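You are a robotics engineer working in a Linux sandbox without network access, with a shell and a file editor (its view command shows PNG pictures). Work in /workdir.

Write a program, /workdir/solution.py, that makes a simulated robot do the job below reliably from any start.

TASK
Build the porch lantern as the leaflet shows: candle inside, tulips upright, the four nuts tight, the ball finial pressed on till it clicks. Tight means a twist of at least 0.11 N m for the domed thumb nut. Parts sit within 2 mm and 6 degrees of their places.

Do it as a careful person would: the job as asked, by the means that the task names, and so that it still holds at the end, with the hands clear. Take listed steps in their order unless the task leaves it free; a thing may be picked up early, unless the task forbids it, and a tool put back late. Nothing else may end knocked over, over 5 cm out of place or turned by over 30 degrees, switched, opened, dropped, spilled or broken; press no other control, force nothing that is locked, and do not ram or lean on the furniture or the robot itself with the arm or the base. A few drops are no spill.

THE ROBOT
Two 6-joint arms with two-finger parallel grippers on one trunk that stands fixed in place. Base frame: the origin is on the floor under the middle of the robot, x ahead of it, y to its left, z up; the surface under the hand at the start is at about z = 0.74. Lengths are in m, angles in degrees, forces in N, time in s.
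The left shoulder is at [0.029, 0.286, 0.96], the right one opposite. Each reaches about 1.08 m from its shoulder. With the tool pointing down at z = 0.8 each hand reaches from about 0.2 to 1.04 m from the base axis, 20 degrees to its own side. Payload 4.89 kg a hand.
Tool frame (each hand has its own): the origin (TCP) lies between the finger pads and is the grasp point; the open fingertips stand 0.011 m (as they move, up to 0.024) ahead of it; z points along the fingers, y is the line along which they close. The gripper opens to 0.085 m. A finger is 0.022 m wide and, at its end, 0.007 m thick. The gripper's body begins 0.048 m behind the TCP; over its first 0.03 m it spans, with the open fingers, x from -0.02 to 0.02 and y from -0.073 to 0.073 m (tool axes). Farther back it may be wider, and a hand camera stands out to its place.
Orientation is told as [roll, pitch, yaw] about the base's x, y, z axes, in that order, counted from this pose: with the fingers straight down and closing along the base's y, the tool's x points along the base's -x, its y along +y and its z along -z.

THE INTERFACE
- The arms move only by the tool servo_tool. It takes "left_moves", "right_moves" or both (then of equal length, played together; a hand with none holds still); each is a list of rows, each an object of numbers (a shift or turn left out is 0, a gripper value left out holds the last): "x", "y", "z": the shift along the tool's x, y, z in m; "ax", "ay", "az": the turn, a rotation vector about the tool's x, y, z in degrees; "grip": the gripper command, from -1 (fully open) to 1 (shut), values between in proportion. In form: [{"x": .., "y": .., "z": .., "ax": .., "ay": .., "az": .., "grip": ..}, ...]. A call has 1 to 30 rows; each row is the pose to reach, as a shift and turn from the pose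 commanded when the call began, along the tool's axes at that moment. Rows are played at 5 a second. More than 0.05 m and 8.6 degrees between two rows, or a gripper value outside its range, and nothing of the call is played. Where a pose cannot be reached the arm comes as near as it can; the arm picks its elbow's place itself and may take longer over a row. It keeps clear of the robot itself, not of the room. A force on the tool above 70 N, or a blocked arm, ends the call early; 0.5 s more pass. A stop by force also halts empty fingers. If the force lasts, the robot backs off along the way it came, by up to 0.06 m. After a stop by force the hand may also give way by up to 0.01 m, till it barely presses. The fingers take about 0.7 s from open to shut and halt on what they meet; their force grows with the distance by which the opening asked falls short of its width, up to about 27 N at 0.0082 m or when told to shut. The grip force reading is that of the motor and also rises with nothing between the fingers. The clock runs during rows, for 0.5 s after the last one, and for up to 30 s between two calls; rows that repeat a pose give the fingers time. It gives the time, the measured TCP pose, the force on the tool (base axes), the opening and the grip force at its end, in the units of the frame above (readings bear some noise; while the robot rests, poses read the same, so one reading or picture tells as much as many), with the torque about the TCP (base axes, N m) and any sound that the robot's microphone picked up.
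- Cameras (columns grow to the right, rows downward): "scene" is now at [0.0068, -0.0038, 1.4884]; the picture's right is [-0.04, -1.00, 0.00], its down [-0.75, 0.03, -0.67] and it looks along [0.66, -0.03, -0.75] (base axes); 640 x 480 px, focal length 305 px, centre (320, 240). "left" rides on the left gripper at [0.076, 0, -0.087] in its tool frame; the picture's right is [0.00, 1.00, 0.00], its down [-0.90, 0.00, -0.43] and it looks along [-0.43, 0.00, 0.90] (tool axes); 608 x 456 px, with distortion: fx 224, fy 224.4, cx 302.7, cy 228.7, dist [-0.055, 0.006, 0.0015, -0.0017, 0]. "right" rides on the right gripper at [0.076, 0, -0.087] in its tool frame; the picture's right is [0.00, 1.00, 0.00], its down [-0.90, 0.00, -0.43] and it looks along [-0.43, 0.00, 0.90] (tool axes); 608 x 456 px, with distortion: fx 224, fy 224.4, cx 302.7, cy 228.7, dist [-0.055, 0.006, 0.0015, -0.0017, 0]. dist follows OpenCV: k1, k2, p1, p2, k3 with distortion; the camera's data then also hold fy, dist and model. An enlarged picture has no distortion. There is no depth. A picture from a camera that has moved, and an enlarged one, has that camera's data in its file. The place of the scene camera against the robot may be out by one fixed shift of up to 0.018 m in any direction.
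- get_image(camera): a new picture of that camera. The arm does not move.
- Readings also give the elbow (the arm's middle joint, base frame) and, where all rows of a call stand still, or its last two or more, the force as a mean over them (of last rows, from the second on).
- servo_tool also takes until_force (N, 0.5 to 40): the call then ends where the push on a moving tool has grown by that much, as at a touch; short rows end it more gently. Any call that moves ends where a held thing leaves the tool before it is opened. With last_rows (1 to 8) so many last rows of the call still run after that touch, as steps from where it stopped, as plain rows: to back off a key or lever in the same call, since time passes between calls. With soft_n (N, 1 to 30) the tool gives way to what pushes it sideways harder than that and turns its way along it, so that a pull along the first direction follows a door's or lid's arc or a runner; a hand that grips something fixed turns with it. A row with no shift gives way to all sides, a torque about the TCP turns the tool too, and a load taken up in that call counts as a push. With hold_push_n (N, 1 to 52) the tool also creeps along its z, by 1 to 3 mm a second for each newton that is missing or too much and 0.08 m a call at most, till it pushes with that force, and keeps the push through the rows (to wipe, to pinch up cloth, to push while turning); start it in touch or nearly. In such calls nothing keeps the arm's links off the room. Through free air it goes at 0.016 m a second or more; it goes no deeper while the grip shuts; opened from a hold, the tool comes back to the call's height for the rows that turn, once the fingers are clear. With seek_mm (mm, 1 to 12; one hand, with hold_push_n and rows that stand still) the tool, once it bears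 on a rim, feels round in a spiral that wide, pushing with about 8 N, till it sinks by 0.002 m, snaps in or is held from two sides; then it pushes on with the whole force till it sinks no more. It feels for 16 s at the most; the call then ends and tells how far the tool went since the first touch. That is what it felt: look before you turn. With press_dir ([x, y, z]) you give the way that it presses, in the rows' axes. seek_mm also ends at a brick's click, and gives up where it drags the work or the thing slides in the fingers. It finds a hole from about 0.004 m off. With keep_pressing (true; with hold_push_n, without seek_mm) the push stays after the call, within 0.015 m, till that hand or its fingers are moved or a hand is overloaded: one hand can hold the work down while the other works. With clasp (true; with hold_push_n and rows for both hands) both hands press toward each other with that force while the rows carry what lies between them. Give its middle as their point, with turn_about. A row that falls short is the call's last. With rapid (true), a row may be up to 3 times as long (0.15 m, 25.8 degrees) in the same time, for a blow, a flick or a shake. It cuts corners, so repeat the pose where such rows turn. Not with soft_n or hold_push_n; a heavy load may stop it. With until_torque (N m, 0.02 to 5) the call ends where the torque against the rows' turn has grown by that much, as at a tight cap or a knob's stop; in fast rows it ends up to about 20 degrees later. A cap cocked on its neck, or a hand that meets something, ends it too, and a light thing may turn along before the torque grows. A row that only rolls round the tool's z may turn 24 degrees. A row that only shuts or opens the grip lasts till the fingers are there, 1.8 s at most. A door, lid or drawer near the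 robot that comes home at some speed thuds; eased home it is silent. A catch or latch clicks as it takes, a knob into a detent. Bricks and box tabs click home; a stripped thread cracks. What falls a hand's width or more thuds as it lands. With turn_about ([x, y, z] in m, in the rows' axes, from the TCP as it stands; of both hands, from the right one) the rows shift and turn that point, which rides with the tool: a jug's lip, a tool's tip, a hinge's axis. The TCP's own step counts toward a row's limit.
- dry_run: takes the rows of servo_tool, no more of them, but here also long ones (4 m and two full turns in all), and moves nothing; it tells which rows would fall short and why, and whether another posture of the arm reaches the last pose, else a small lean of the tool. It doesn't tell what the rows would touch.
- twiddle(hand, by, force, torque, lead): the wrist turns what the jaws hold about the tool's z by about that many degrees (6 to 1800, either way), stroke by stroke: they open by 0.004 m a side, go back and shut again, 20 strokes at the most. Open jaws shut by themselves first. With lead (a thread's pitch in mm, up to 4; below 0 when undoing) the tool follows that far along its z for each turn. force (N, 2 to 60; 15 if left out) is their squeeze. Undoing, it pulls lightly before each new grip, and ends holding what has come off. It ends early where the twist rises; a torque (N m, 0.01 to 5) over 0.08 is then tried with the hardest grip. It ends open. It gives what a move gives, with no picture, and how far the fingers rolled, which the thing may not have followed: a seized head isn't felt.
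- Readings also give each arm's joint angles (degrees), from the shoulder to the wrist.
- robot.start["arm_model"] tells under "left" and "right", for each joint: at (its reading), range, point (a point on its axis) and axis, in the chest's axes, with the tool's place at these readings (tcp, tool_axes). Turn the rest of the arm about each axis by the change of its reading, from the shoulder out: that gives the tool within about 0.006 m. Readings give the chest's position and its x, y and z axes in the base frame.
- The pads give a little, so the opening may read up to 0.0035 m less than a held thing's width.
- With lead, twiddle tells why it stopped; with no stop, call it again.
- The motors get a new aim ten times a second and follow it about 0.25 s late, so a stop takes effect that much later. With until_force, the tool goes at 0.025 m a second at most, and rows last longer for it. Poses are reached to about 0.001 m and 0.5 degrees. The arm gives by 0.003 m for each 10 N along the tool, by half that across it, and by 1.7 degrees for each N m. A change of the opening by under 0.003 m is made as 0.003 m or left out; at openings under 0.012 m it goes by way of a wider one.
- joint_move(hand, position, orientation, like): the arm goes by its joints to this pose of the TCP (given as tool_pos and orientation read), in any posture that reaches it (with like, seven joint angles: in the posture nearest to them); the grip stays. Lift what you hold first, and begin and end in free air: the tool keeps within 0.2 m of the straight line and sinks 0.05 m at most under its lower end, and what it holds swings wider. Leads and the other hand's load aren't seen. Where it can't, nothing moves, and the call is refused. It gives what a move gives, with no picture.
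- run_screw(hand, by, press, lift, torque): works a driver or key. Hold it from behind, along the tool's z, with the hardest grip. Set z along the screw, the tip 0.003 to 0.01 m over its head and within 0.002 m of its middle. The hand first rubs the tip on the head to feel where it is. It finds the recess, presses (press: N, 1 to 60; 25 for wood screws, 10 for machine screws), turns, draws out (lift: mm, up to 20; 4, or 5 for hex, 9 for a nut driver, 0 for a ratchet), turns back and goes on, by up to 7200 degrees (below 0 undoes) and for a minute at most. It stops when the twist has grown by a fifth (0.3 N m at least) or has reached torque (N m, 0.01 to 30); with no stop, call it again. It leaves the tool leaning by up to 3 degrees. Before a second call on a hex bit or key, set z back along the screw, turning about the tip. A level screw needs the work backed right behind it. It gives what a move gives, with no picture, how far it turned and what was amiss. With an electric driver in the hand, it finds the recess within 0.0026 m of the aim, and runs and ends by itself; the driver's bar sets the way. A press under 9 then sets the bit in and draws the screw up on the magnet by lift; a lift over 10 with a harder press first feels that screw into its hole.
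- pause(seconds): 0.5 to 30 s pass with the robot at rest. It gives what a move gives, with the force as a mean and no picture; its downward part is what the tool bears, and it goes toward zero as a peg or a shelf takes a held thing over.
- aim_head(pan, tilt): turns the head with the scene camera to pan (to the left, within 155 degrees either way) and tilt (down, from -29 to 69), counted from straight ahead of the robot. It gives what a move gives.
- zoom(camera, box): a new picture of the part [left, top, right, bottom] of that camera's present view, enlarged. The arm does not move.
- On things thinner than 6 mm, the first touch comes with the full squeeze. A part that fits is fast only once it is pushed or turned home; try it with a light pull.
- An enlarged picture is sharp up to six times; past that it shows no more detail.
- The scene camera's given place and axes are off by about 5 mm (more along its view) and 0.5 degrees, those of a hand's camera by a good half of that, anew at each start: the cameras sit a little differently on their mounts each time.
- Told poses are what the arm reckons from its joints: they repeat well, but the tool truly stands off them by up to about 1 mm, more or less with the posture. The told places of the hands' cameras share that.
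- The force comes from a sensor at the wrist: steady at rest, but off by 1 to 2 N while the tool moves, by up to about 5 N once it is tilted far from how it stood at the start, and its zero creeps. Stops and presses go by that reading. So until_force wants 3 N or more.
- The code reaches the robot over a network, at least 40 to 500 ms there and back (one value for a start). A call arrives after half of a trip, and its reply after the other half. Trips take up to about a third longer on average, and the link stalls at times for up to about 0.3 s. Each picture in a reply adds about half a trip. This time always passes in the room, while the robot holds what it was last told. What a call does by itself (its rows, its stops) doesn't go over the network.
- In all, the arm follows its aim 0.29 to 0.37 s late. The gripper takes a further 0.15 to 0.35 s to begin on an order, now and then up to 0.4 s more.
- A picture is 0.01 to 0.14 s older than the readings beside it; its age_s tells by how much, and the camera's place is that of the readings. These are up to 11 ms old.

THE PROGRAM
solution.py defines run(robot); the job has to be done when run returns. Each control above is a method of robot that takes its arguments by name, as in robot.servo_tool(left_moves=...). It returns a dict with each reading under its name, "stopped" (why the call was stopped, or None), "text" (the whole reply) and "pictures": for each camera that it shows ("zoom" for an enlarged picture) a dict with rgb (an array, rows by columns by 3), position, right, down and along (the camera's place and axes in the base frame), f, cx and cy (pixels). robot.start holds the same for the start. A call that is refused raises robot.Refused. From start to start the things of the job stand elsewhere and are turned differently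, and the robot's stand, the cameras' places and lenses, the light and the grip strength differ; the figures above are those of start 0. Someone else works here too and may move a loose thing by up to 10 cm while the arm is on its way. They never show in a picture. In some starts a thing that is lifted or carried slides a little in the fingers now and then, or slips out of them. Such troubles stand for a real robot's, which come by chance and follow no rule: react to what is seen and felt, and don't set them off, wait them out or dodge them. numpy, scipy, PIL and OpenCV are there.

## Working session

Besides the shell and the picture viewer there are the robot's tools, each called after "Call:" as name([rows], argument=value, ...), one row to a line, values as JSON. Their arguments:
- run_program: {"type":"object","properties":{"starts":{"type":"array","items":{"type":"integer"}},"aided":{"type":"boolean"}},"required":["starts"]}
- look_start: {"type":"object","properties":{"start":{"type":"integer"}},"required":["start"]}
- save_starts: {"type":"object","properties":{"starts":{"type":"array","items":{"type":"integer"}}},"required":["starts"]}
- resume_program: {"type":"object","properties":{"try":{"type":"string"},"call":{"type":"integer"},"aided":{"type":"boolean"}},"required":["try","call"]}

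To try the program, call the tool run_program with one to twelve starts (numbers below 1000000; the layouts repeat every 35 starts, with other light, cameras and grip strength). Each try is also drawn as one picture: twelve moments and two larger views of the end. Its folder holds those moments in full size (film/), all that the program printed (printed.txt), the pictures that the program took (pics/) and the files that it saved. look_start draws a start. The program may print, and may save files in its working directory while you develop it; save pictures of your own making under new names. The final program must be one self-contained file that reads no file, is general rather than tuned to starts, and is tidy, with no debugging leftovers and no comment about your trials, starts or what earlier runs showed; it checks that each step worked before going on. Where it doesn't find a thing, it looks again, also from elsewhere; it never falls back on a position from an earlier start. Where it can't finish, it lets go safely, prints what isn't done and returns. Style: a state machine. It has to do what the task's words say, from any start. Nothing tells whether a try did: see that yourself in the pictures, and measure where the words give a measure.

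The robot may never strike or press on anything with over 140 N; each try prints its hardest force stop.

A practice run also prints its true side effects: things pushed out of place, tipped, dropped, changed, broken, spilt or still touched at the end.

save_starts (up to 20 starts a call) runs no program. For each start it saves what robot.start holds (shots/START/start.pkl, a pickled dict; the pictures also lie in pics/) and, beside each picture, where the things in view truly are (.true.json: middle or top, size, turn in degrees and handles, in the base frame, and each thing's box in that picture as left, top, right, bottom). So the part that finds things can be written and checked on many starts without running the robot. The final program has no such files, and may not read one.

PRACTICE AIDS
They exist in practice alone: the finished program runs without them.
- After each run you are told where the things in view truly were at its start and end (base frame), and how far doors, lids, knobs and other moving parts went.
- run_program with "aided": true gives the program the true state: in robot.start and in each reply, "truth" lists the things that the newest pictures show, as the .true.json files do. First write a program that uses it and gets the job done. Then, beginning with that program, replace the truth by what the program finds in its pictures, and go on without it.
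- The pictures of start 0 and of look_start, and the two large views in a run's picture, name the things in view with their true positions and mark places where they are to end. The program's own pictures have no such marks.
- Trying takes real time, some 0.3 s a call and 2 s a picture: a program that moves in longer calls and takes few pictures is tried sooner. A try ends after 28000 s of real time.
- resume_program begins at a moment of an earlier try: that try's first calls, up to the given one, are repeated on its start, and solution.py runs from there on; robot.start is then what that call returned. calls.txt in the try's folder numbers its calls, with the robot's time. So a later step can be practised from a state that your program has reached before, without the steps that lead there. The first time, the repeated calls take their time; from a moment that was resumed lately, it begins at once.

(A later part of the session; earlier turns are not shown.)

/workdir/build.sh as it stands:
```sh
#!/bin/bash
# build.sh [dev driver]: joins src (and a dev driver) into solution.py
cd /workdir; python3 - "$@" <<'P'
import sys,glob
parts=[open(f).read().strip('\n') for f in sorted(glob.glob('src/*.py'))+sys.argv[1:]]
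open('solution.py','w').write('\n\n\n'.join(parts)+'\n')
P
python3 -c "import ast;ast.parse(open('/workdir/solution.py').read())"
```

```bash
cd /workdir; ./build.sh dev/devlib.py dev/e7.py; cat dev/e7.py; du -sh runs; df -h /workdir | tail -1
```

```text
def run(robot):
    drive(robot,ckpt=globals().get('CKPT'))
12G	runs
/dev/vda        252G   13G   69G  16% /
```

Call:
run_program(starts=[126,119,142,95,99,101,82,85,87,90], aided=true)

```text
start 126: the program ran to its end; ended at 2003 s after 624 calls; force stops 0; side effects: none; picture: runs/039_start126/film.png
truly, at the start (base frame, m): lantern base middle [0.634, -0.064, 0.828], turned 88.0 degrees; candle holder middle [0.476, -0.401, 0.758], turned -159.0 degrees; battery candle middle [0.41, -0.241, 0.78], turned 180.0 degrees; grooved corner post middle [0.544, 0.072, 0.809], turned -90.0 degrees; tulip panel middle [0.516, -0.208, 0.807], turned -90.0 degrees; grooved corner post middle [0.624, 0.071, 0.809], turned -90.0 degrees; tulip panel middle [0.561, -0.208, 0.807], turned -90.0 degrees; grooved corner post middle [0.544, 0.132, 0.809], turned 0.0 degrees; tulip panel middle [0.606, -0.208, 0.807], turned -90.0 degrees; grooved corner post middle [0.624, 0.131, 0.809], turned 0.0 degrees; tulip panel middle [0.651, -0.209, 0.807], turned -90.0 degrees; lantern top frame middle [0.62, 0.246, 0.766], turned -90.0 degrees; lantern roof middle [0.668, -0.377, 0.78], turned 64.0 degrees; domed thumb nut middle [0.513, 0.284, 0.756], turned 20.0 degrees; domed thumb nut middle [0.667, 0.052, 0.756], turned 63.0 degrees; domed thumb nut middle [0.378, -0.128, 0.747], turned -170.0 degrees
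truly, at the end (base frame, m): lantern base middle [0.63, -0.065, 0.828], turned 86.0 degrees; candle holder middle [0.63, -0.065, 0.776], turned -132.0 degrees; battery candle middle [0.63, -0.064, 0.801], turned -169.0 degrees; grooved corner post middle [0.683, -0.018, 0.827], turned 176.0 degrees; tulip panel middle [0.68, -0.067, 0.828], turned -93.0 degrees; grooved corner post middle [0.583, -0.011, 0.827], turned -94.0 degrees; tulip panel middle [0.633, -0.014, 0.828], turned 176.0 degrees; grooved corner post middle [0.677, -0.117, 0.827], turned 85.0 degrees; tulip panel middle [0.627, -0.114, 0.828], turned 176.0 degrees; grooved corner post middle [0.577, -0.111, 0.827], turned -4.0 degrees; tulip panel middle [0.58, -0.061, 0.828], turned -93.0 degrees; lantern top frame middle [0.629, -0.064, 0.892], turned -93.0 degrees; lantern roof middle [0.629, -0.065, 0.92], turned 87.0 degrees; domed thumb nut middle [0.683, -0.018, 0.907], turned -76.0 degrees; domed thumb nut middle [0.583, -0.012, 0.907], turned 1.0 degrees; domed thumb nut middle [0.577, -0.111, 0.907], turned -35.0 degrees
the lantern is built

start 119: the program ran to its end; ended at 2437 s after 712 calls; force stops 0; side effects: none; picture: runs/039_start119/film.png
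truly, at the start (base frame, m): lantern base middle [0.427, -0.018, 0.828], turned -100.0 degrees; candle holder middle [0.501, -0.364, 0.758], turned 162.0 degrees; battery candle middle [0.563, -0.266, 0.78], turned 10.0 degrees; grooved corner post middle [0.488, 0.112, 0.809], turned -89.0 degrees; tulip panel middle [0.467, -0.168, 0.807], turned -89.0 degrees; grooved corner post middle [0.568, 0.113, 0.809], turned -89.0 degrees; tulip panel middle [0.512, -0.168, 0.807], turned -89.0 degrees; grooved corner post middle [0.487, 0.172, 0.809], turned 1.0 degrees; tulip panel middle [0.557, -0.167, 0.807], turned -89.0 degrees; grooved corner post middle [0.567, 0.173, 0.809], turned 1.0 degrees; tulip panel middle [0.602, -0.166, 0.807], turned -89.0 degrees; lantern top frame middle [0.56, 0.288, 0.766], turned -89.0 degrees; lantern roof middle [0.389, -0.323, 0.78], turned -126.0 degrees; domed thumb nut middle [0.335, 0.152, 0.756], turned -120.0 degrees; domed thumb nut middle [0.463, 0.286, 0.756], turned -44.0 degrees; domed thumb nut middle [0.653, 0.254, 0.748], turned -148.0 degrees
truly, at the end (base frame, m): lantern base middle [0.425, -0.018, 0.828], turned -100.0 degrees; candle holder middle [0.425, -0.018, 0.776], turned -178.0 degrees; battery candle middle [0.425, -0.018, 0.801], turned 75.0 degrees; grooved corner post middle [0.483, 0.022, 0.827], turned 170.0 degrees; tulip panel middle [0.474, -0.028, 0.828], turned -100.0 degrees; grooved corner post middle [0.384, 0.04, 0.827], turned -102.0 degrees; tulip panel middle [0.434, 0.031, 0.828], turned 170.0 degrees; grooved corner post middle [0.465, -0.076, 0.827], turned 80.0 degrees; tulip panel middle [0.415, -0.067, 0.828], turned 170.0 degrees; grooved corner post middle [0.366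, -0.058, 0.827], turned -10.0 degrees; tulip panel middle [0.375, -0.009, 0.828], turned -100.0 degrees; lantern top frame middle [0.424, -0.018, 0.892], turned -100.0 degrees; lantern roof middle [0.425, -0.018, 0.92], turned -100.0 degrees; domed thumb nut middle [0.385, 0.04, 0.907], turned 171.0 degrees; domed thumb nut middle [0.483, 0.022, 0.907], turned -105.0 degrees; domed thumb nut middle [0.367, -0.058, 0.907], turned 124.0 degrees
approach: the nut is not where it was
carry: the left arm stopped in row 10 (left hand): the held thing left the tool; the commanded pose is now the measured one
carry: the right arm stopped in row 6 (right hand): the held thing left the tool; the commanded pose is now the measured one
the lantern is built

start 142: the program ran to its end; ended at 2172 s after 656 calls; force stops 0; side effects: none; picture: runs/039_start142/film.png
truly, at the start (base frame, m): lantern base middle [0.388, -0.053, 0.828], turned -19.0 degrees; candle holder middle [0.399, -0.377, 0.758], turned 57.0 degrees; battery candle middle [0.289, -0.242, 0.78], turned 161.0 degrees; grooved corner post middle [0.444, 0.078, 0.809], turned -90.0 degrees; tulip panel middle [0.417, -0.202, 0.807], turned -90.0 degrees; grooved corner post middle [0.524, 0.077, 0.809], turned -90.0 degrees; tulip panel middle [0.462, -0.202, 0.807], turned -90.0 degrees; grooved corner post middle [0.444, 0.138, 0.809], turned 0.0 degrees; tulip panel middle [0.507, -0.202, 0.807], turned -90.0 degrees; grooved corner post middle [0.524, 0.137, 0.809], turned 0.0 degrees; tulip panel middle [0.552, -0.203, 0.807], turned -90.0 degrees; lantern top frame middle [0.52, 0.252, 0.766], turned -90.0 degrees; lantern roof middle [0.581, -0.361, 0.78], turned -13.0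 degrees; domed thumb nut middle [0.296, 0.272, 0.756], turned 41.0 degrees; domed thumb nut middle [0.389, 0.071, 0.756], turned -14.0 degrees; domed thumb nut middle [0.613, 0.214, 0.748], turned 153.0 degrees
truly, at the end (base frame, m): lantern base middle [0.389, -0.058, 0.828], turned -20.0 degrees; candle holder middle [0.39, -0.058, 0.776], turned 127.0 degrees; battery candle middle [0.39, -0.058, 0.801], turned -159.0 degrees; grooved corner post middle [0.454, -0.028, 0.827], turned 160.0 degrees; tulip panel middle [0.437, -0.075, 0.828], turned -110.0 degrees; grooved corner post middle [0.36, 0.007, 0.827], turned -110.0 degrees; tulip panel middle [0.407, -0.011, 0.828], turned 160.0 degrees; grooved corner post middle [0.419, -0.122, 0.827], turned 70.0 degrees; tulip panel middle [0.372, -0.105, 0.828], turned 159.0 degrees; grooved corner post middle [0.325, -0.087, 0.827], turned -19.0 degrees; tulip panel middle [0.343, -0.04, 0.828], turned -110.0 degrees; lantern top frame middle [0.39, -0.058, 0.892], turned -110.0 degrees; lantern roof middle [0.389, -0.058, 0.92], turned 70.0 degrees; domed thumb nut middle [0.454, -0.028, 0.907], turned -82.0 degrees; domed thumb nut middle [0.36, 0.007, 0.907], turned -50.0 degrees; domed thumb nut middle [0.325, -0.087, 0.907], turned -142.0 degrees
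set_down: the right arm stopped in row 10 (right hand): the held thing left the tool; the commanded pose is now the measured one
the lantern is built

start 95: the program ran to its end; ended at 2449 s after 737 calls; force stops 0; side effects: none; picture: runs/039_start95/film.png
truly, at the start (base frame, m): lantern base middle [0.476, 0.094, 0.828], turned -80.0 degrees; candle holder middle [0.335, -0.213, 0.758], turned -176.0 degrees; battery candle middle [0.471, -0.136, 0.78], turned 157.0 degrees; grooved corner post middle [0.445, 0.23, 0.809], turned -90.0 degrees; tulip panel middle [0.42, -0.05, 0.807], turned -90.0 degrees; grooved corner post middle [0.525, 0.23, 0.809], turned -90.0 degrees; tulip panel middle [0.465, -0.05, 0.807], turned -90.0 degrees; grooved corner post middle [0.445, 0.29, 0.809], turned 0.0 degrees; tulip panel middle [0.51, -0.05, 0.807], turned -90.0 degrees; grooved corner post middle [0.525, 0.29, 0.809], turned 0.0 degrees; tulip panel middle [0.555, -0.05, 0.807], turned -90.0 degrees; lantern top frame middle [0.52, 0.405, 0.766], turned -90.0 degrees; lantern roof middle [0.566, -0.185, 0.78], turned 150.0 degrees; domed thumb nut middle [0.276, 0.084, 0.747], turned 113.0 degrees; domed thumb nut middle [0.568, 0.254, 0.756], turned -10.0 degrees; domed thumb nut middle [0.273, 0.369, 0.747], turned 174.0 degrees
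truly, at the end (base frame, m): lantern base middle [0.475, 0.095, 0.828], turned -81.0 degrees; battery candle middle [0.475, 0.095, 0.801], turned 107.0 degrees; grooved corner post middle [0.517, 0.153, 0.827], turned -171.0 degrees; tulip panel middle [0.524, 0.104, 0.828], turned -81.0 degrees; grooved corner post middle [0.418, 0.136, 0.827], turned -81.0 degrees; tulip panel middle [0.483, 0.046, 0.828], turned -171.0 degrees; grooved corner post middle [0.533, 0.054, 0.827], turned 100.0 degrees; tulip panel middle [0.467, 0.144, 0.828], turned -171.0 degrees; grooved corner post middle [0.434, 0.038, 0.827], turned 10.0 degrees; tulip panel middle [0.425, 0.087, 0.828], turned -81.0 degrees; lantern top frame middle [0.475, 0.095, 0.892], turned -80.0 degrees; lantern roof middle [0.475, 0.095, 0.92], turned -171.0 degrees; domed thumb nut middle [0.533, 0.054, 0.907], turned -54.0 degrees; domed thumb nut middle [0.418, 0.137, 0.907], turned 150.0 degrees; domed thumb nut middle [0.434, 0.038, 0.907], turned 170.0 degrees; domed thumb nut middle [0.517, 0.153, 0.907], turned -12.0 degrees
the finial is gone from its place
set_down: the left arm stopped in row 26 (left hand): the held thing left the tool; the commanded pose is now the measured one
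set_down: the left arm stopped in row 11 (left hand): the held thing left the tool; the commanded pose is now the measured one
carry: the right arm stopped in row 14 (right hand): the held thing left the tool; the commanded pose is now the measured one
set_down: the left arm stopped in row 5 (left hand): the held thing left the tool; the commanded pose is now the measured one
the lantern is built

start 99: the program ran to its end; ended at 2134 s after 618 calls; force stops 0; side effects: none; picture: runs/039_start99/film.png
truly, at the start (base frame, m): lantern base middle [0.381, 0.006, 0.828], turned -100.0 degrees; candle holder middle [0.384, -0.288, 0.758], turned -122.0 degrees; battery candle middle [0.303, -0.17, 0.78], turned 103.0 degrees; grooved corner post middle [0.445, 0.13, 0.809], turned -90.0 degrees; tulip panel middle [0.42, -0.15, 0.807], turned -90.0 degrees; grooved corner post middle [0.525, 0.13, 0.809], turned -90.0 degrees; tulip panel middle [0.465, -0.15, 0.807], turned -90.0 degrees; grooved corner post middle [0.445, 0.19, 0.809], turned 0.0 degrees; tulip panel middle [0.51, -0.15, 0.807], turned -90.0 degrees; grooved corner post middle [0.525, 0.19, 0.809], turned 0.0 degrees; tulip panel middle [0.555, -0.15, 0.807], turned -90.0 degrees; lantern top frame middle [0.52, 0.305, 0.766], turned -90.0 degrees; lantern roof middle [0.609, -0.318, 0.779], turned 106.0 degrees; domed thumb nut middle [0.42, -0.224, 0.756], turned -102.0 degrees; domed thumb nut middle [0.573, 0.216, 0.756], turned -12.0 degrees; domed thumb nut middle [0.294, 0.104, 0.756], turned -59.0 degrees
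truly, at the end (base frame, m): lantern base middle [0.376, 0.014, 0.828], turned -107.0 degrees; candle holder middle [0.376, 0.014, 0.776], turned -63.0 degrees; battery candle middle [0.377, 0.014, 0.801], turned 131.0 degrees; grooved corner post middle [0.439, 0.047, 0.827], turned 163.0 degrees; tulip panel middle [0.425, 0.0, 0.828], turned -107.0 degrees; grooved corner post middle [0.344, 0.077, 0.827], turned -107.0 degrees; tulip panel middle [0.392, 0.062, 0.828], turned 163.0 degrees; grooved corner post middle [0.41, -0.049, 0.827], turned 72.0 degrees; tulip panel middle [0.362, -0.034, 0.828], turned 163.0 degrees; grooved corner post middle [0.314, -0.019, 0.827], turned -17.0 degrees; tulip panel middle [0.329, 0.029, 0.828], turned -107.0 degrees; lantern top frame middle [0.376, 0.014, 0.892], turned -107.0 degrees; lantern roof middle [0.376, 0.014, 0.92], turned 163.0 degrees; domed thumb nut middle [0.41, -0.048, 0.907], turned -14.0 degrees; domed thumb nut middle [0.343, 0.076, 0.907], turned -63.0 degrees; domed thumb nut middle [0.439, 0.047, 0.907], turned -16.0 degrees
the lantern is built

start 101: the program ran to its end; ended at 3079 s after 853 calls; force stops 0; side effects: none; picture: runs/039_start101/film.png
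truly, at the start (base frame, m): lantern base middle [0.732, -0.004, 0.828], turned 177.0 degrees; candle holder middle [0.814, -0.411, 0.757], turned 106.0 degrees; battery candle middle [0.561, -0.329, 0.78], turned -19.0 degrees; grooved corner post middle [0.691, 0.092, 0.809], turned -89.0 degrees; tulip panel middle [0.669, -0.188, 0.807], turned -89.0 degrees; grooved corner post middle [0.771, 0.093, 0.809], turned -89.0 degrees; tulip panel middle [0.714, -0.188, 0.807], turned -89.0 degrees; grooved corner post middle [0.691, 0.152, 0.809], turned 1.0 degrees; tulip panel middle [0.759, -0.187, 0.807], turned -89.0 degrees; grooved corner post middle [0.771, 0.153, 0.809], turned 1.0 degrees; tulip panel middle [0.804, -0.187, 0.807], turned -89.0 degrees; lantern top frame middle [0.765, 0.268, 0.766], turned -89.0 degrees; lantern roof middle [0.701, -0.33, 0.78], turned 101.0 degrees; domed thumb nut middle [0.64, -0.246, 0.756], turned -36.0 degrees; domed thumb nut middle [0.57, 0.269, 0.756], turned 156.0 degrees; domed thumb nut middle [0.524, -0.088, 0.747], turned 121.0 degrees
truly, at the end (base frame, m): lantern base middle [0.733, -0.008, 0.828], turned 171.0 degrees; candle holder middle [0.732, -0.008, 0.776], turned 140.0 degrees; battery candle middle [0.733, -0.008, 0.801], turned -12.0 degrees; grooved corner post middle [0.775, -0.065, 0.827], turned 81.0 degrees; tulip panel middle [0.74, 0.041, 0.828], turned -8.0 degrees; grooved corner post middle [0.676, -0.051, 0.827], turned -7.0 degrees; tulip panel middle [0.782, -0.015, 0.828], turned 81.0 degrees; grooved corner post middle [0.79, 0.034, 0.827], turned 172.0 degrees; tulip panel middle [0.683, -0.001, 0.828], turned 81.0 degrees; grooved corner post middle [0.691, 0.048,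 0.827], turned -99.0 degrees; tulip panel middle [0.726, -0.058, 0.828], turned -9.0 degrees; lantern top frame middle [0.733, -0.008, 0.892], turned -99.0 degrees; lantern roof middle [0.732, -0.009, 0.92], turned 81.0 degrees; domed thumb nut middle [0.775, -0.065, 0.907], turned 28.0 degrees; domed thumb nut middle [0.691, 0.048, 0.907], turned -5.0 degrees; domed thumb nut middle [0.676, -0.05, 0.907], turned 7.0 degrees
approach: the panel is not where it was
approach: the panel is not where it was
approach: the panel is not where it was
approach: the panel is not where it was
the nut is gone from its place
approach: the panel is not where it was
approach: the panel is not where it was
approach: the panel is not where it was
the nut is gone from its place
approach: the panel is not where it was
approach: the panel is not where it was
approach: the panel is not where it was
approach: the panel is not where it was
approach: the panel is not where it was
approach: the panel is not where it was
approach: the nut is not where it was
the lantern is built

start 82: the program ran to its end; ended at 2235 s after 667 calls; force stops 0; side effects: none; picture: runs/039_start82/film.png
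truly, at the start (base frame, m): lantern base middle [0.47, 0.088, 0.828], turned -92.0 degrees; candle holder middle [0.443, -0.253, 0.758], turned -76.0 degrees; battery candle middle [0.477, -0.164, 0.78], turned -8.0 degrees; grooved corner post middle [0.542, 0.201, 0.809], turned -90.0 degrees; tulip panel middle [0.52, -0.08, 0.807], turned -90.0 degrees; grooved corner post middle [0.622, 0.201, 0.809], turned -90.0 degrees; tulip panel middle [0.565, -0.079, 0.807], turned -90.0 degrees; grooved corner post middle [0.542, 0.261, 0.809], turned 0.0 degrees; tulip panel middle [0.61, -0.079, 0.807], turned -90.0 degrees; grooved corner post middle [0.622, 0.261, 0.809], turned 0.0 degrees; tulip panel middle [0.654, -0.078, 0.807], turned -90.0 degrees; lantern top frame middle [0.616, 0.376, 0.766], turned -90.0 degrees; lantern roof middle [0.628, -0.259, 0.78], turned 2.0 degrees; domed thumb nut middle [0.454, 0.381, 0.756], turned -44.0 degrees; domed thumb nut middle [0.502, 0.199, 0.756], turned -64.0 degrees; domed thumb nut middle [0.579, 0.175, 0.756], turned 2.0 degrees
truly, at the end (base frame, m): lantern base middle [0.468, 0.086, 0.828], turned -94.0 degrees; grooved corner post middle [0.522, 0.132, 0.827], turned 176.0 degrees; tulip panel middle [0.518, 0.082, 0.828], turned -95.0 degrees; grooved corner post middle [0.423, 0.14, 0.827], turned -95.0 degrees; tulip panel middle [0.472, 0.136, 0.828], turned 175.0 degrees; grooved corner post middle [0.514, 0.033, 0.827], turned 85.0 degrees; tulip panel middle [0.464, 0.037, 0.828], turned 175.0 degrees; grooved corner post middle [0.415, 0.041, 0.827], turned -5.0 degrees; tulip panel middle [0.419, 0.09, 0.828], turned -95.0 degrees; lantern top frame middle [0.468, 0.086, 0.892], turned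 -94.0 degrees; lantern roof middle [0.468, 0.086, 0.92], turned -4.0 degrees; domed thumb nut middle [0.514, 0.033, 0.907], turned -65.0 degrees; domed thumb nut middle [0.522, 0.132, 0.907], turned 27.0 degrees; domed thumb nut middle [0.422, 0.14, 0.907], turned -82.0 degrees; domed thumb nut middle [0.414, 0.04, 0.907], turned 161.0 degrees; ball finial middle [0.468, 0.086, 0.958], turned -49.0 degrees
approach: the candle is not where it was
the lantern is built

start 85: the program ran to its end; ended at 2009 s after 616 calls; force stops 0; side effects: none; picture: runs/039_start85/film.png
truly, at the start (base frame, m): lantern base middle [0.509, 0.084, 0.828], turned -81.0 degrees; candle holder middle [0.408, -0.187, 0.758], turned -69.0 degrees; battery candle middle [0.366, -0.103, 0.78], turned -135.0 degrees; grooved corner post middle [0.495, 0.23, 0.809], turned -90.0 degrees; tulip panel middle [0.47, -0.05, 0.807], turned -90.0 degrees; grooved corner post middle [0.575, 0.23, 0.809], turned -90.0 degrees; tulip panel middle [0.515, -0.05, 0.807], turned -90.0 degrees; grooved corner post middle [0.495, 0.29, 0.809], turned 0.0 degrees; tulip panel middle [0.56, -0.05, 0.807], turned -90.0 degrees; grooved corner post middle [0.575, 0.29, 0.809], turned 0.0 degrees; tulip panel middle [0.605, -0.05, 0.807], turned -90.0 degrees; lantern top frame middle [0.57, 0.405, 0.766], turned -90.0 degrees; lantern roof middle [0.661, -0.245, 0.779], turned 179.0 degrees; domed thumb nut middle [0.642, 0.249, 0.756], turned -70.0 degrees; domed thumb nut middle [0.577, 0.184, 0.756], turned -82.0 degrees; domed thumb nut middle [0.666, 0.313, 0.747], turned -5.0 degrees
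truly, at the end (base frame, m): lantern base middle [0.508, 0.084, 0.828], turned -81.0 degrees; grooved corner post middle [0.55, 0.141, 0.827], turned -172.0 degrees; grooved corner post middle [0.451, 0.126, 0.827], turned -82.0 degrees; tulip panel middle [0.516, 0.034, 0.828], turned -171.0 degrees; grooved corner post middle [0.565, 0.042, 0.827], turned 100.0 degrees; tulip panel middle [0.5, 0.134, 0.828], turned -171.0 degrees; grooved corner post middle [0.466, 0.027, 0.827], turned 8.0 degrees; tulip panel middle [0.459, 0.076, 0.828], turned -81.0 degrees; lantern top frame middle [0.508, 0.084, 0.892], turned -81.0 degrees; lantern roof middle [0.508, 0.084, 0.92], turned -172.0 degrees; domed thumb nut middle [0.466, 0.027, 0.907], turned -80.0 degrees; domed thumb nut middle [0.55, 0.141, 0.907], turned -58.0 degrees; domed thumb nut middle [0.451, 0.126, 0.907], turned -149.0 degrees; domed thumb nut middle [0.565, 0.042, 0.907], turned -57.0 degrees; ball finial middle [0.508, 0.084, 0.958], turned -36.0 degrees; folded red t-shirt middle [0.68, 0.635, 0.771], turned -89.0 degrees
the lantern is built

start 87: the program ran to its end; ended at 2074 s after 591 calls; force stops 0; side effects: none; picture: runs/039_start87/film.png
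truly, at the start (base frame, m): lantern base middle [0.635, -0.029, 0.828], turned -90.0 degrees; candle holder middle [0.579, -0.39, 0.758], turned 93.0 degrees; battery candle middle [0.45, 0.005, 0.78], turned 19.0 degrees; grooved corner post middle [0.594, 0.091, 0.809], turned -90.0 degrees; tulip panel middle [0.571, -0.19, 0.807], turned -90.0 degrees; grooved corner post middle [0.674, 0.091, 0.809], turned -90.0 degrees; tulip panel middle [0.616, -0.189, 0.807], turned -90.0 degrees; grooved corner post middle [0.594, 0.151, 0.809], turned 0.0 degrees; tulip panel middle [0.661, -0.189, 0.807], turned -90.0 degrees; grooved corner post middle [0.674, 0.151, 0.809], turned 0.0 degrees; tulip panel middle [0.706, -0.189, 0.807], turned -90.0 degrees; lantern top frame middle [0.668, 0.266, 0.766], turned -90.0 degrees; lantern roof middle [0.695, -0.391, 0.78], turned 27.0 degrees; domed thumb nut middle [0.512, 0.13, 0.756], turned -43.0 degrees; domed thumb nut middle [0.444, -0.08, 0.756], turned -83.0 degrees; domed thumb nut middle [0.553, 0.234, 0.756], turned -169.0 degrees
truly, at the end (base frame, m): lantern base middle [0.633, -0.03, 0.828], turned -93.0 degrees; battery candle middle [0.633, -0.03, 0.801], turned 27.0 degrees; grooved corner post middle [0.685, 0.017, 0.827], turned 177.0 degrees; tulip panel middle [0.683, -0.033, 0.828], turned -93.0 degrees; grooved corner post middle [0.58, -0.078, 0.827], turned -3.0 degrees; tulip panel middle [0.635, 0.019, 0.828], turned 177.0 degrees; grooved corner post middle [0.68, -0.083, 0.827], turned 86.0 degrees; tulip panel middle [0.63, -0.08, 0.828], turned 177.0 degrees; grooved corner post middle [0.585, 0.022, 0.827], turned -93.0 degrees; tulip panel middle [0.582, -0.028, 0.828], turned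 -93.0 degrees; lantern top frame middle [0.633, -0.03, 0.892], turned -93.0 degrees; lantern roof middle [0.633, -0.03, 0.92], turned 87.0 degrees; domed thumb nut middle [0.685, 0.017, 0.907], turned -43.0 degrees; domed thumb nut middle [0.581, -0.078, 0.907], turned 101.0 degrees; domed thumb nut middle [0.586, 0.022, 0.907], turned -25.0 degrees; domed thumb nut middle [0.681, -0.083, 0.907], turned -79.0 degrees
the lantern is built

start 90: the program ran to its end; ended at 2141 s after 656 calls; force stops 0; side effects: none; picture: runs/039_start90/film.png
truly, at the start (base frame, m): lantern base middle [0.677, 0.007, 0.828], turned -90.0 degrees; candle holder middle [0.598, -0.361, 0.758], turned 21.0 degrees; battery candle middle [0.533, 0.116, 0.78], turned 87.0 degrees; grooved corner post middle [0.638, 0.128, 0.809], turned -90.0 degrees; tulip panel middle [0.611, -0.152, 0.807], turned -90.0 degrees; grooved corner post middle [0.718, 0.127, 0.809], turned -90.0 degrees; tulip panel middle [0.656, -0.153, 0.807], turned -90.0 degrees; grooved corner post middle [0.638, 0.188, 0.809], turned 0.0 degrees; tulip panel middle [0.701, -0.153, 0.807], turned -90.0 degrees; grooved corner post middle [0.718, 0.187, 0.809], turned 0.0 degrees; tulip panel middle [0.746, -0.153, 0.807], turned -90.0 degrees; lantern top frame middle [0.714, 0.302, 0.766], turned -90.0 degrees; lantern roof middle [0.724, -0.331, 0.78], turned -139.0 degrees; domed thumb nut middle [0.788, 0.084, 0.756], turned -14.0 degrees; domed thumb nut middle [0.506, -0.023, 0.756], turned 10.0 degrees; domed thumb nut middle [0.509, 0.243, 0.756], turned -126.0 degrees
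truly, at the end (base frame, m): lantern base middle [0.676, 0.008, 0.828], turned -92.0 degrees; battery candle middle [0.677, 0.007, 0.801], turned 84.0 degrees; grooved corner post middle [0.729, 0.056, 0.827], turned 178.0 degrees; tulip panel middle [0.727, 0.006, 0.828], turned -92.0 degrees; grooved corner post middle [0.624, -0.04, 0.827], turned -2.0 degrees; tulip panel middle [0.679, 0.058, 0.828], turned 178.0 degrees; grooved corner post middle [0.724, -0.044, 0.827], turned 87.0 degrees; tulip panel middle [0.675, -0.042, 0.828], turned 178.0 degrees; grooved corner post middle [0.628, 0.06, 0.827], turned -90.0 degrees; tulip panel middle [0.627, 0.01, 0.828], turned -93.0 degrees; lantern top frame middle [0.676, 0.008, 0.892], turned -92.0 degrees; lantern roof middle [0.676, 0.009, 0.92], turned -92.0 degrees; domed thumb nut middle [0.728, 0.056, 0.907], turned 102.0 degrees; domed thumb nut middle [0.724, -0.044, 0.907], turned 28.0 degrees; domed thumb nut middle [0.628, 0.06, 0.907], turned -3.0 degrees; domed thumb nut middle [0.624, -0.04, 0.907], turned -78.0 degrees
approach: the nut is not where it was
the lantern is built
```

```bash
cd /workdir/runs/039_start101; grep -v "verify\|^  \. $" log.txt | grep -n "panel" | grep -v "choose\|recover\|hunt" | cut -c1-170 | head -90
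```

```text
10:  . found a panel [ 758.1 -186.7  806.5] tilt 0.13 merit 0.8
11:  . found a panel [ 803.3 -186.5  806.5] tilt 0.06 merit 0.76
12:  . found a panel [ 712.9 -187.3  806.4] tilt 0.19 merit 0.75
13:  . found a panel [ 667.6 -188.6  806.4] tilt 0.2 merit 0.71
211: [242 t=568 k75] locate panel right
212:  . measure panel [ 667.27 -188.69  748.51   -0.01   -0.02   90.69] 0.92 0.86 98
213: [245 t=580 k76] approach panel right
215:  . measure panel [ 668.22 -188.68  748.45    0.01   -0.     85.88] 0.25 0.91 87
216:# approach: the panel is not where it was
222: [253 t=601 k79] locate panel right
223:  . measure panel [ 712.35 -188.19  748.5    -0.02   -0.03   90.7 ] 0.93 0.84 98
224: [255 t=620 k80] approach panel right
226:  . measure panel [ 713.33 -188.09  748.44    0.02    0.01   86.04] 0.25 0.91 86
227:# approach: the panel is not where it was
232:  . found a panel [ 714.1 -183.2  824.6] tilt 0.85 merit 0.66
234: [262 t=638 k85] locate panel right
235:  . measure panel [ 712.34 -188.21  748.5    -0.02   -0.02   90.67] 0.92 0.84 98
236: [264 t=666 k86] approach panel right
238:  . measure panel [ 713.3  -188.53  748.44   -0.01   -0.     86.14] 0.26 0.93 85
239:# approach: the panel is not where it was
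244:  . found a panel [ 713.9 -190.6  824.8] tilt 1.3 merit 0.68
246: [271 t=685 k91] locate panel right
247:  . measure panel [ 712.39 -188.32  748.51   -0.02   -0.02   90.71] 0.92 0.85 98
248: [273 t=715 k92] approach panel right
250:  . measure panel [ 712.68 -188.29  748.26   -0.02   -0.01   90.72] 0.86 0.93 182
251: [275 t=720 k93] grasp panel right
254: [279 t=731 k93] lift panel right
256: [281 t=732 k94] carry panel right
257: [283 t=742 k94] align panel right
264: [291 t=752 k100] insert panel right
267: [293 t=762 k100] release panel right
268: [295 t=766 k100] check panel right
270:  . fitted panel [-0.   -0.    0.03 -0.03  0.   -0.11] 0.98 1.0 52 0.98 0.97
271:# fitted a panel
273: [296 t=766 k102] locate panel right
274:  . measure panel [ 757.35 -187.45  748.51   -0.01   -0.03   90.69] 0.92 0.86 98
275: [298 t=772 k103] approach panel right
277:  . measure panel [ 758.38 -187.69  748.43    0.     -0.     85.26] 0.29 0.91 87
278:# approach: the panel is not where it was
284:  . found a panel [ 759.3 -188.3  824.1] tilt 0.96 merit 0.72
287:  . found a panel [ 667.5 -190.1  824.5] tilt 1.45 merit 0.68
290: [309 t=832 k112] locate panel right
291:  . measure panel [ 667.53 -188.42  748.51   -0.01   -0.02   90.67] 0.89 0.87 98
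292: [311 t=864 k113] approach panel right
294:  . measure panel [ 668.15 -188.69  748.44    0.01    0.     85.97] 0.25 0.9 87
295:# approach: the panel is not where it was
300:  . found a panel [ 668.2 -189.7  825.6] tilt 1.07 merit 0.65
302: [318 t=884 k118] locate panel right
303:  . measure panel [ 667.5  -188.77  748.5    -0.02   -0.03   90.67] 0.9 0.87 98
304: [320 t=910 k119] approach panel right
306:  . measure panel [ 667.93 -188.69  748.44   -0.     -0.     85.83] 0.26 0.89 88
307:# approach: the panel is not where it was
313: [327 t=930 k122] locate panel right
314:  . measure panel [ 757.37 -187.75  748.5    -0.02   -0.03   90.69] 0.93 0.86 98
315: [329 t=955 k123] approach panel right
317:  . measure panel [ 758.55 -187.96  748.44    0.     -0.     85.34] 0.28 0.92 86
318:# approach: the panel is not where it was
324:  . found a panel [ 758.  -188.8  822. ] tilt 0.63 merit 0.68
327:  . found a panel [ 667.4 -190.   823.9] tilt 1.36 merit 0.68
330: [340 t=1015 k132] locate panel right
331:  . measure panel [ 667.39 -188.65  748.52   -0.01   -0.02   90.66] 0.88 0.87 98
332: [342 t=1044 k133] approach panel right
334:  . measure panel [ 667.53 -188.64  748.35    0.01   -0.01   90.7 ] 0.85 0.94 166
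335: [344 t=1050 k134] grasp panel right
338: [348 t=1060 k134] lift panel right
340: [350 t=1062 k135] carry panel right
341: [351 t=1069 k135] align panel right
348: [358 t=1077 k141] insert panel right
351: [360 t=1087 k141] release panel right
352: [362 t=1091 k141] check panel right
354:  . fitted panel [ 0.01 -0.    0.07 -0.08 -0.01  0.06] 0.99 1.0 52 0.99 0.97
355:# fitted a panel
357: [363 t=1091 k143] locate panel right
358:  . measure panel [ 757.51 -187.75  748.51   -0.01   -0.03   90.68] 0.92 0.87 98
359: [366 t=1097 k144] approach panel right
361:  . measure panel [ 758.49 -188.    748.45    0.     -0.01   85.23] 0.3 0.91 86
362:# approach: the panel is not where it was
368: [373 t=1116 k147] locate panel right
369:  . measure panel [ 802.55 -187.59  748.49   -0.03   -0.03   90.7 ] 0.92 0.84 98
370: [375 t=1145 k148] approach panel right
372:  . measure panel [ 803.09 -187.22  748.44    0.01   -0.     86.26] 0.26 0.86 88
373:# approach: the panel is not where it was
377:  . found a panel [ 804.2 -187.4  821.6] tilt 0.85 merit 0.7
379: [382 t=1164 k151] locate panel right
380:  . measure panel [ 802.28 -187.12  748.5    -0.02   -0.03   90.69] 0.92 0.85 98
381: [384 t=1195 k152] approach panel right
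383:  . measure panel [ 802.8  -187.22  748.44   -0.     -0.     85.88] 0.26 0.86 87
384:# approach: the panel is not where it was
388:  . found a panel [ 802.8 -187.   818.9] tilt 0.56 merit 0.67
390: [391 t=1214 k155] locate panel right
```

```bash
cd /workdir; cat src/c_vision.py
```

```text
# ---------------------------------------------------------------- pictures and model fitting

# For each colour: the range of red over blue, and of green over both less a share of the former.
COLOURS = {"blue": ((-0.7, -0.1), (-0.05, 0.19)), "wood": ((0.23, 0.9), (-0.06, 0.085)),
           "walnut": ((0.15, 1.2), (-0.4, -0.045)), "brass": ((0.1, 3.0), (0.09, 0.7)),
           "green": ((-0.6, 0.1), (0.16, 0.7)), "wax": ((0.02, 0.31), (0.01, 0.11)),
           "paper": ((-0.12, 0.24), (-0.05, 0.12))}
MAT_TONE = np.float32([0, -0.35, 0.05])     # the mat's colour ratios for a camera without a colour cast


def toned(rgb):
    """Log brightness and two log colour ratios."""
    return np.log(rgb + 14) @ np.float32([[1 / 3, 1 / 3, 1 / 3], [1, 0, -1], [-0.7, 1.4, -0.7]]).T


def told_pose(picture):
    axes = np.column_stack([picture[k] for k in ("right", "down", "along")])
    return pose(1000 * np.asarray(picture["position"]), Rotation.from_matrix(axes).as_matrix())


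class View:
    """A picture without distortion, with its camera's pose and the bodies that block its sight."""

    def __init__(self, picture, told=None, correction=np.eye(4), blockers=(), cast=np.zeros(3, np.float32)):
        self.told = told_pose(picture) if told is None else told
        self.T = self.told @ correction
        self.f, self.centre = picture["f"], np.array([picture["cx"], picture["cy"]]) - 0.5
        self.rgb = np.ascontiguousarray(picture["rgb"])
        self.size = np.array(self.rgb.shape[1::-1])
        self.blockers, self.cast = list(blockers), cast
        self.cache = {}

    @property
    def eye(self):
        return self.T[:3, 3]

    def project(self, points):
        q = (np.asarray(points) - self.eye) @ self.T[:3, :3]
        depth = np.maximum(q[..., 2], 1.0)
        return self.f * q[..., :2] / depth[..., None] + self.centre, depth

    def rays(self, pixels):
        xy = (np.asarray(pixels, float) - self.centre) / self.f
        return unit(np.concatenate([xy, np.ones_like(xy[..., :1])], axis=-1) @ self.T[:3, :3].T)

    def on_plane(self, pixels, z):
        rays = self.rays(pixels)
        return self.eye + rays * ((z - self.eye[2]) / rays[..., 2:])

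    def inside(self, pixels, margin=3):
        return ((pixels >= margin) & (pixels < self.size - 1 - margin)).all(axis=-1)

    def smoothed(self, blur):
        if blur not in self.cache:
            self.cache[blur] = cv2.GaussianBlur(self.rgb.astype(np.float32), (0, 0), blur)
        return self.cache[blur]

    def balance(self, points):
        """Measures the camera's colour cast at points on the mat, where that is bare."""
        pixels = self.project(points)[0]
        tones = sample(toned(self.smoothed(2.0)), pixels[:, None])[self.inside(pixels), 0]
        bare = tones[(tones[:, 0] > 3.7) & (tones[:, 1] < -0.1)]
        if len(bare) > 100:
            self.cast, self.cache = (np.median(bare, axis=0) - MAT_TONE) * np.float32([0, 1, 1]), {}
        return self.cast

    def coloured(self, colour):
        """How much each pixel looks like the colour, from 0 to 1."""
        if colour not in self.cache:
            _, warm, green = cv2.split(toned(self.smoothed(1.0)) - self.cast)
            out = np.ones_like(warm)
            for value, (low, high), soft in zip((warm, green - 0.15 * warm), COLOURS[colour], (0.1, 0.04)):
                out *= np.clip(0.5 + np.minimum(value - low, high - value) / soft, 0, 1)
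            self.cache[colour] = out
        return self.cache[colour]

    def edginess(self, shade, spread):
        """For eight edge directions: how strong an edge lies within `spread` pixels, from 0 to 255."""
        key = (shade, spread)
        if key not in self.cache:
            tones = toned(self.smoothed(1.0 if spread < 8 else 2.0)) * np.float32([shade, 1, 1])
            gx, gy = (cv2.Sobel(tones, -1, *order) / 4 for order in ((1, 0), (0, 1)))
            whole = np.sum(gx * gx + gy * gy, axis=2) + 1e-9
            strength, layers = whole / (whole + (0.08 if spread < 8 else 0.05) ** 2), []
            disc = cv2.getStructuringElement(cv2.MORPH_ELLIPSE, (2 * spread - 1,) * 2)
            for a in np.arange(8) * np.pi / 8:
                share = np.sum((gx * np.float32(np.cos(a)) + gy * np.float32(np.sin(a))) ** 2, axis=2) / whole
                layer = np.uint8(255 * strength * share ** 4 + 0.5)
                layers.append(cv2.blur(cv2.dilate(layer, disc), (spread | 1,) * 2))
            self.cache[key] = np.array(layers)
        return self.cache[key]

    def hidden(self, points, things):
        return hidden_from(self.eye, points, list(things) + self.blockers)


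def hidden_from(eye, points, things):
    """Which points lie behind the given (solids, pose, margin)."""
    out = np.zeros(len(points), bool)
    middle = points.mean(axis=0)
    spread = np.linalg.norm(points - middle, axis=1).max()
    for solids, T, grow in things:
        back = inverse(T)
        local, own_eye, centre = apply(back, points), apply(back, eye), apply(back, middle)
        for solid in solids:
            if solid.hides(centre[None], own_eye, spread + grow + 1)[0]:
                out |= solid.hides(local, own_eye, grow)
    return out


def sample(image, pixels):
    flat = pixels.reshape(len(pixels), -1, 2).astype(np.float32)
    out = cv2.remap(image, flat, None, cv2.INTER_LINEAR, borderMode=cv2.BORDER_REPLICATE)
    return out.reshape(pixels.shape[:-1] + image.shape[2:])


def outline(view, shape, T, others=()):
    """The visible edge samples of a part: points in its frame, pixels and edge normals."""
    local, tangents = shape.samples(apply(inverse(T), view.eye))
    points = apply(T, local)
    pixels, depth = view.project(points)
    along = view.project(points + 0.5 * tangents @ T[:3, :3].T)[0] - pixels
    keep = view.inside(pixels) & (depth > 20) & (np.linalg.norm(along, axis=1) * depth / view.f > 0.12)
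    if keep.any():
        keep[keep] = ~view.hidden(points[keep], [(shape.solids, T, -0.15), *others])
    along = unit(along[keep])
    return local[keep], pixels[keep], np.c_[-along[:, 1], along[:, 0]]


@dataclass
class Edges:
    """For each sample of a model: the nearest steps in the picture across its edge."""
    view: View
    local: np.ndarray
    normals: np.ndarray
    places: np.ndarray
    strengths: np.ndarray
    scale: float

    def misses(self, T):
        return self.places - np.sum(self.view.project(apply(T, self.local))[0] * self.normals, axis=1)[:, None]

    def pull(self, T, width):
        """Miss (px) and weight of each sample, its candidate steps weighed by their nearness."""
        misses = self.misses(T)
        likely = self.strengths * np.exp(-0.5 * (misses / width) ** 2)
        total = likely.sum(axis=1)
        return (likely * misses).sum(axis=1) / (total + 1e-9), total / (total + 0.15)

    def slopes(self, T, pivot):
        """How each miss changes as the part shifts (mm) and turns (degrees) about the pivot."""
        points = apply(T, self.local)
        pixels, depth = self.view.project(points)
        lean = np.sum((pixels - self.view.centre) * self.normals, axis=1)
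        push = (np.c_[self.view.f * self.normals, -lean] / depth[:, None]) @ self.view.T[:3, :3].T
        return np.c_[push, np.radians(np.cross(points - pivot, push))]

    def support(self, T):
        width = max(1.3, 0.35 * self.scale)
        return (self.strengths * np.exp(-0.5 * (self.misses(T) / width) ** 2)).max(axis=1)


def steepest(slopes, near):
    """Where the plain colours change fastest near the given steps, which a log scale puts too far in the dark."""
    rows, last = np.arange(len(near))[:, None, None], slopes.shape[1] - 1
    window = slopes[rows, np.clip(near[..., None] + np.arange(-2, 3), 0, last)]
    window = np.sum(window * window[:, :, 2:3], axis=3)
    top = 1 + np.argmax(window[..., 1:4], axis=2)
    before, peak, after = (np.take_along_axis(window, top[..., None] + k, axis=2)[..., 0] for k in (-1, 0, 1))
    return near + top - 2 + np.clip(0.5 * (before - after) / np.minimum(before - 2 * peak + after, -1e-6), -0.6, 0.6)


def find_edges(view, shape, T, reach, others=()):
    local, pixels, normals = outline(view, shape, T, others)
    if len(local) < 6:
        return None
    scale = view.f / float(np.median(view.project(apply(T, local))[1]))
    span = max(5.0, reach * scale)
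    stride = max(1.0, span / 24)
    steps = np.arange(-np.ceil(span / stride) - 1, np.ceil(span / stride) + 2) * stride
    along = np.c_[normals[:, 1], -normals[:, 0]]
    smooth = view.smoothed(1.0 if stride < 1.6 else 2.0)
    lanes = [pixels[:, None] + steps[None, :, None] * normals[:, None] + side * along[:, None]
             for side in (-2.0, 0.0, 2.0)]
    profile = np.mean([sample(smooth, lane) for lane in lanes], axis=0)
    tones = toned(profile) * [shape.shade, 1, 1]
    slope = np.linalg.norm(tones[:, 2:] - tones[:, :-2], axis=2)
    before, peak, after = slope[:, :-2], slope[:, 1:-1], slope[:, 2:]
    strength = np.where((peak > before) & (peak >= after), peak ** 2 / (peak ** 2 + 0.06 ** 2), 0)
    strength *= np.sqrt(peak / (peak.max(axis=1, keepdims=True) + 1e-6))
    best = np.argsort(-strength, axis=1)[:, :5]
    places = steps[1] + stride * steepest(profile[:, 2:] - profile[:, :-2], best + 1)
    places += np.sum(pixels * normals, axis=1)[:, None]
    return Edges(view, local, normals, places, np.take_along_axis(strength, best, axis=1), scale)


def nudged(T, step, pivot):
    R = turn(step[3:])
    return pose(pivot + R @ (T[:3, 3] - pivot) + step[:3], R @ T[:3, :3])


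@dataclass
class Fit:
    T: np.ndarray
    score: float = 0.0
    count: int = 0
    colour: float = 0.0

    @property
    def merit(self):
        return self.score * min(1.0, self.colour / 0.6) * min(1.0, self.count / 25)

    @property
    def evidence(self):
        """The merit with a bonus for explaining more edges, for choosing between poses of one part."""
        return self.merit * (self.count / 100) ** 0.15


def colour_share(views, shape, T, others=()):
    """How much of what can be seen of the part has its colour."""
    points, shares = apply(T, shape.filling), []
    for view in views:
        pixels = view.project(points)[0]
        seen = view.inside(pixels) & ~view.hidden(points, others)
        if seen.any():
            shares.append(sample(view.coloured(shape.colour), pixels[seen][:, None])[:, 0])
    return float(np.concatenate(shares).mean()) if shares else 0.0


def fit(views, shape, guess, slack, reach, others=(), pivot=None, axes=np.eye(3)):
    """Moves a part's model from a guessed pose onto the edges in the pictures.

    slack: how far the guess may be off along (mm) and about (degrees) the given axes.
    reach: how far (mm) to look for edges at first. pivot: the point of the part that slack is about.
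    """
    T, edges = guess.copy(), []
    pivot = shape.middle if pivot is None else pivot
    frame = np.kron(np.eye(2), axes)
    stiffness = frame @ np.diag(1 / np.asarray(slack, float) ** 2) @ frame.T
    reaches = [reach]
    while reaches[-1] > 1.0:
        reaches.append(reaches[-1] * 0.5)
    for reach in reaches:
        edges = [e for e in (find_edges(v, shape, T, reach * 1.5, others) for v in views) if e]
        if not edges:
            return Fit(guess)
        for share in (0.7, 0.6, 0.5, 0.4, 0.35):
            centre = apply(T, pivot)
            off = np.r_[centre - apply(guess, pivot), rotvec(T[:3, :3] @ guess[:3, :3].T)]
            A, b = stiffness.copy(), -stiffness @ off
            if not shape.spin:
                A[3:, 3:] += 1e4 * np.outer(T[:3, 2], T[:3, 2])
            for e in edges:
                width = max(1.0, share * reach * e.scale)
                miss, weight = e.pull(T, width)
                J = e.slopes(T, centre)
                weight = weight / max(1.5, 0.5 * e.scale, width) ** 2
                A += J.T @ (J * weight[:, None])
                b += J.T @ (weight * miss)
            T = nudged(T, np.linalg.solve(A, b), centre)
    support = np.concatenate([e.support(T) for e in edges])
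    return Fit(T, float(support.mean()), len(support), colour_share(views, shape, T, others))


def look_up(view, image, places, points, layers=None):
    """Sum of an image's values at the points put at each place, and how many fell in the picture."""
    if len(places) > 4000:
        return np.hstack([look_up(view, image, some, points, layers) for some in np.array_split(places, 2)])
    axes = view.T[:3, :3].astype(np.float32)
    q = ((places - view.eye).astype(np.float32) @ axes)[:, None] + points.astype(np.float32) @ axes
    zoom = view.f / np.maximum(q[..., 2], 1)
    u, v = ((q[..., k] * zoom + np.float32(view.centre[k] + 0.5)).astype(np.int32) for k in (0, 1))
    seen = (u >= 0) & (u < view.size[0]) & (v >= 0) & (v < view.size[1])
    u, v = u * seen, v * seen
    return ((image[v, u] if layers is None else image[layers, v, u]) * seen).sum(axis=1), seen.sum(axis=1)


def edge_layers(along):
    return np.round(np.arctan2(along[:, 0], -along[:, 1]) * 8 / np.pi).astype(int) % 8


def spread_for(view, step, depth):
    return int(np.clip(round(0.7 * step * view.f / depth), 2, 14))


def likeness(views, shape, T, step, others):
    """How well the pictures bear out all visible edges of a part that is within a step of its place."""
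    values = []
    for view in views:
        local, pixels, normals = outline(view, shape, T, others)
        if len(local):
            layers = view.edginess(shape.shade, spread_for(view, step, norm(view.eye - T[:3, 3])))
            u, v = np.round(pixels).astype(int).T
            values.append(layers[edge_layers(np.c_[normals[:, 1], -normals[:, 0]]), v, u])
    values = np.concatenate(values) if values else np.zeros(0)
    return float(values.sum() / 255 / max(len(values), 25))


def scan(views, shape, stances, places, step, keep, others=()):
    """Tries a part in each stance at each place, and returns the likeliest poses, well apart."""
    found = []
    for stance in stances:
        filling = apply(stance, shape.filling[:12])
        total, count = np.sum([look_up(v, v.coloured(shape.colour), places, filling) for v in views], axis=0)
        colour = total / np.maximum(count, 8)
        spots, colour = places[colour > 0.35], np.minimum(1, colour[colour > 0.35] / 0.7)
        if not len(spots):
            continue
        eye = apply(inverse(stance), (1, 1, 5000))
        points, tangents = shape.samples(eye)
        tangents = tangents @ stance[:3, :3].T
        seen = ~np.any([solid.hides(points, eye, -0.15) for solid in shape.solids], axis=0)
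        seen &= np.abs(tangents[:, 2]) < 0.95
        pick = np.flatnonzero(seen)[np.linspace(0, seen.sum() - 1, min(seen.sum(), 48)).astype(int)]
        points, tangents = apply(stance, points[pick]), tangents[pick]
        total, count = np.zeros(len(spots)), np.zeros(len(spots))
        for view in views:
            middle = spots.mean(axis=0) if len(places) < 2000 else view.on_plane(view.size / 2, spots[0, 2])
            pixels, depth = view.project(points + middle)
            layers = edge_layers(view.project(points + middle + tangents)[0] - pixels)
            edges = view.edginess(shape.shade, spread_for(view, step, np.median(depth)))
            part, number = look_up(view, edges, spots, points, layers)
            total, count = total + part / 255, count + number
        score = total / np.maximum(count, 0.8 * len(points)) * colour
        for _ in range(3 * keep):
            best = int(np.argmax(score))
            if score[best] < 0.15:
                break
            found.append((score[best], colour[best], shifted(stance, spots[best])))
            score[np.linalg.norm(spots - spots[best], axis=1) < 3 * step] = 0
    leading, poses = [], []
    for item in sorted(found, key=lambda item: -item[0]):
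        middles = np.reshape([apply(T, shape.middle) for _, _, T in leading], (-1, 3))
        if np.sum(np.linalg.norm(middles - apply(item[2], shape.middle), axis=1) < shape.radius / 2) < 20:
            leading.append(item)
            if len(leading) == 12 * keep:
                break
    for _, _, T in sorted(leading, key=lambda item: -item[1] * likeness(views, shape, item[2], step, others)):
        near = [P for P in poses if norm(apply(P, shape.middle) - apply(T, shape.middle)) < 3 * step]
        if len(near) < 3 and all(gap(P, T)[1] > 35 for P in near):
            poses.append(T)
            if len(poses) == keep:
                break
    return poses


def calibrate(views, shape, guess, correction):
    """Finds a camera's mounting error together with a level part's pose from several views of it."""
    T = guess.copy()
    stiffness = np.diag(1 / np.array([30, 30, 30, 0.1, 0.1, 30, 3, 3, 3, 0.4, 0.4, 0.4]) ** 2)
    sightings = []
    for view in views:
        view.T = view.told @ correction
        first = fit([view], shape, guess, (6, 6, 4, 0.5, 0.5, 3), 8)
        if first.score > 0.35:
            sightings.append((find_edges(view, shape, first.T, 1.5), first.T))
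    if len(sightings) < max(5, len(views) - 2):
        return None, None
    marks = [(e, e.pull(own, max(1.0, 0.4 * e.scale)), own) for e, own in sightings]
    goals = [np.sum(e.view.project(apply(own, e.local))[0] * e.normals, axis=1) + miss
             for e, (miss, _), own in marks]
    for _ in range(5):
        off = np.r_[np.zeros(3), rotvec(swing(Z, T[:3, 2])), correction[:3, 3], rotvec(correction[:3, :3])]
        A, b = stiffness.copy(), -stiffness @ off
        for (e, (_, weight), _), goal in zip(marks, goals):
            e.view.T = e.view.told @ correction
            miss = goal - np.sum(e.view.project(apply(T, e.local))[0] * e.normals, axis=1)
            own = -e.slopes(T, e.view.eye)
            J = np.c_[e.slopes(T, T[:3, 3]), own[:, :3] @ e.view.T[:3, :3], own[:, 3:] @ e.view.T[:3, :3]]
            A += J.T @ (J * weight[:, None]) / 4
            b += J.T @ (weight * miss) / 4
        step = np.linalg.solve(A, b)
        T = nudged(T, step[:6], T[:3, 3])
        correction = correction @ pose(step[6:9], turn(step[9:]))
    for view in views:
        view.T = view.told @ correction
    return correction, T
```

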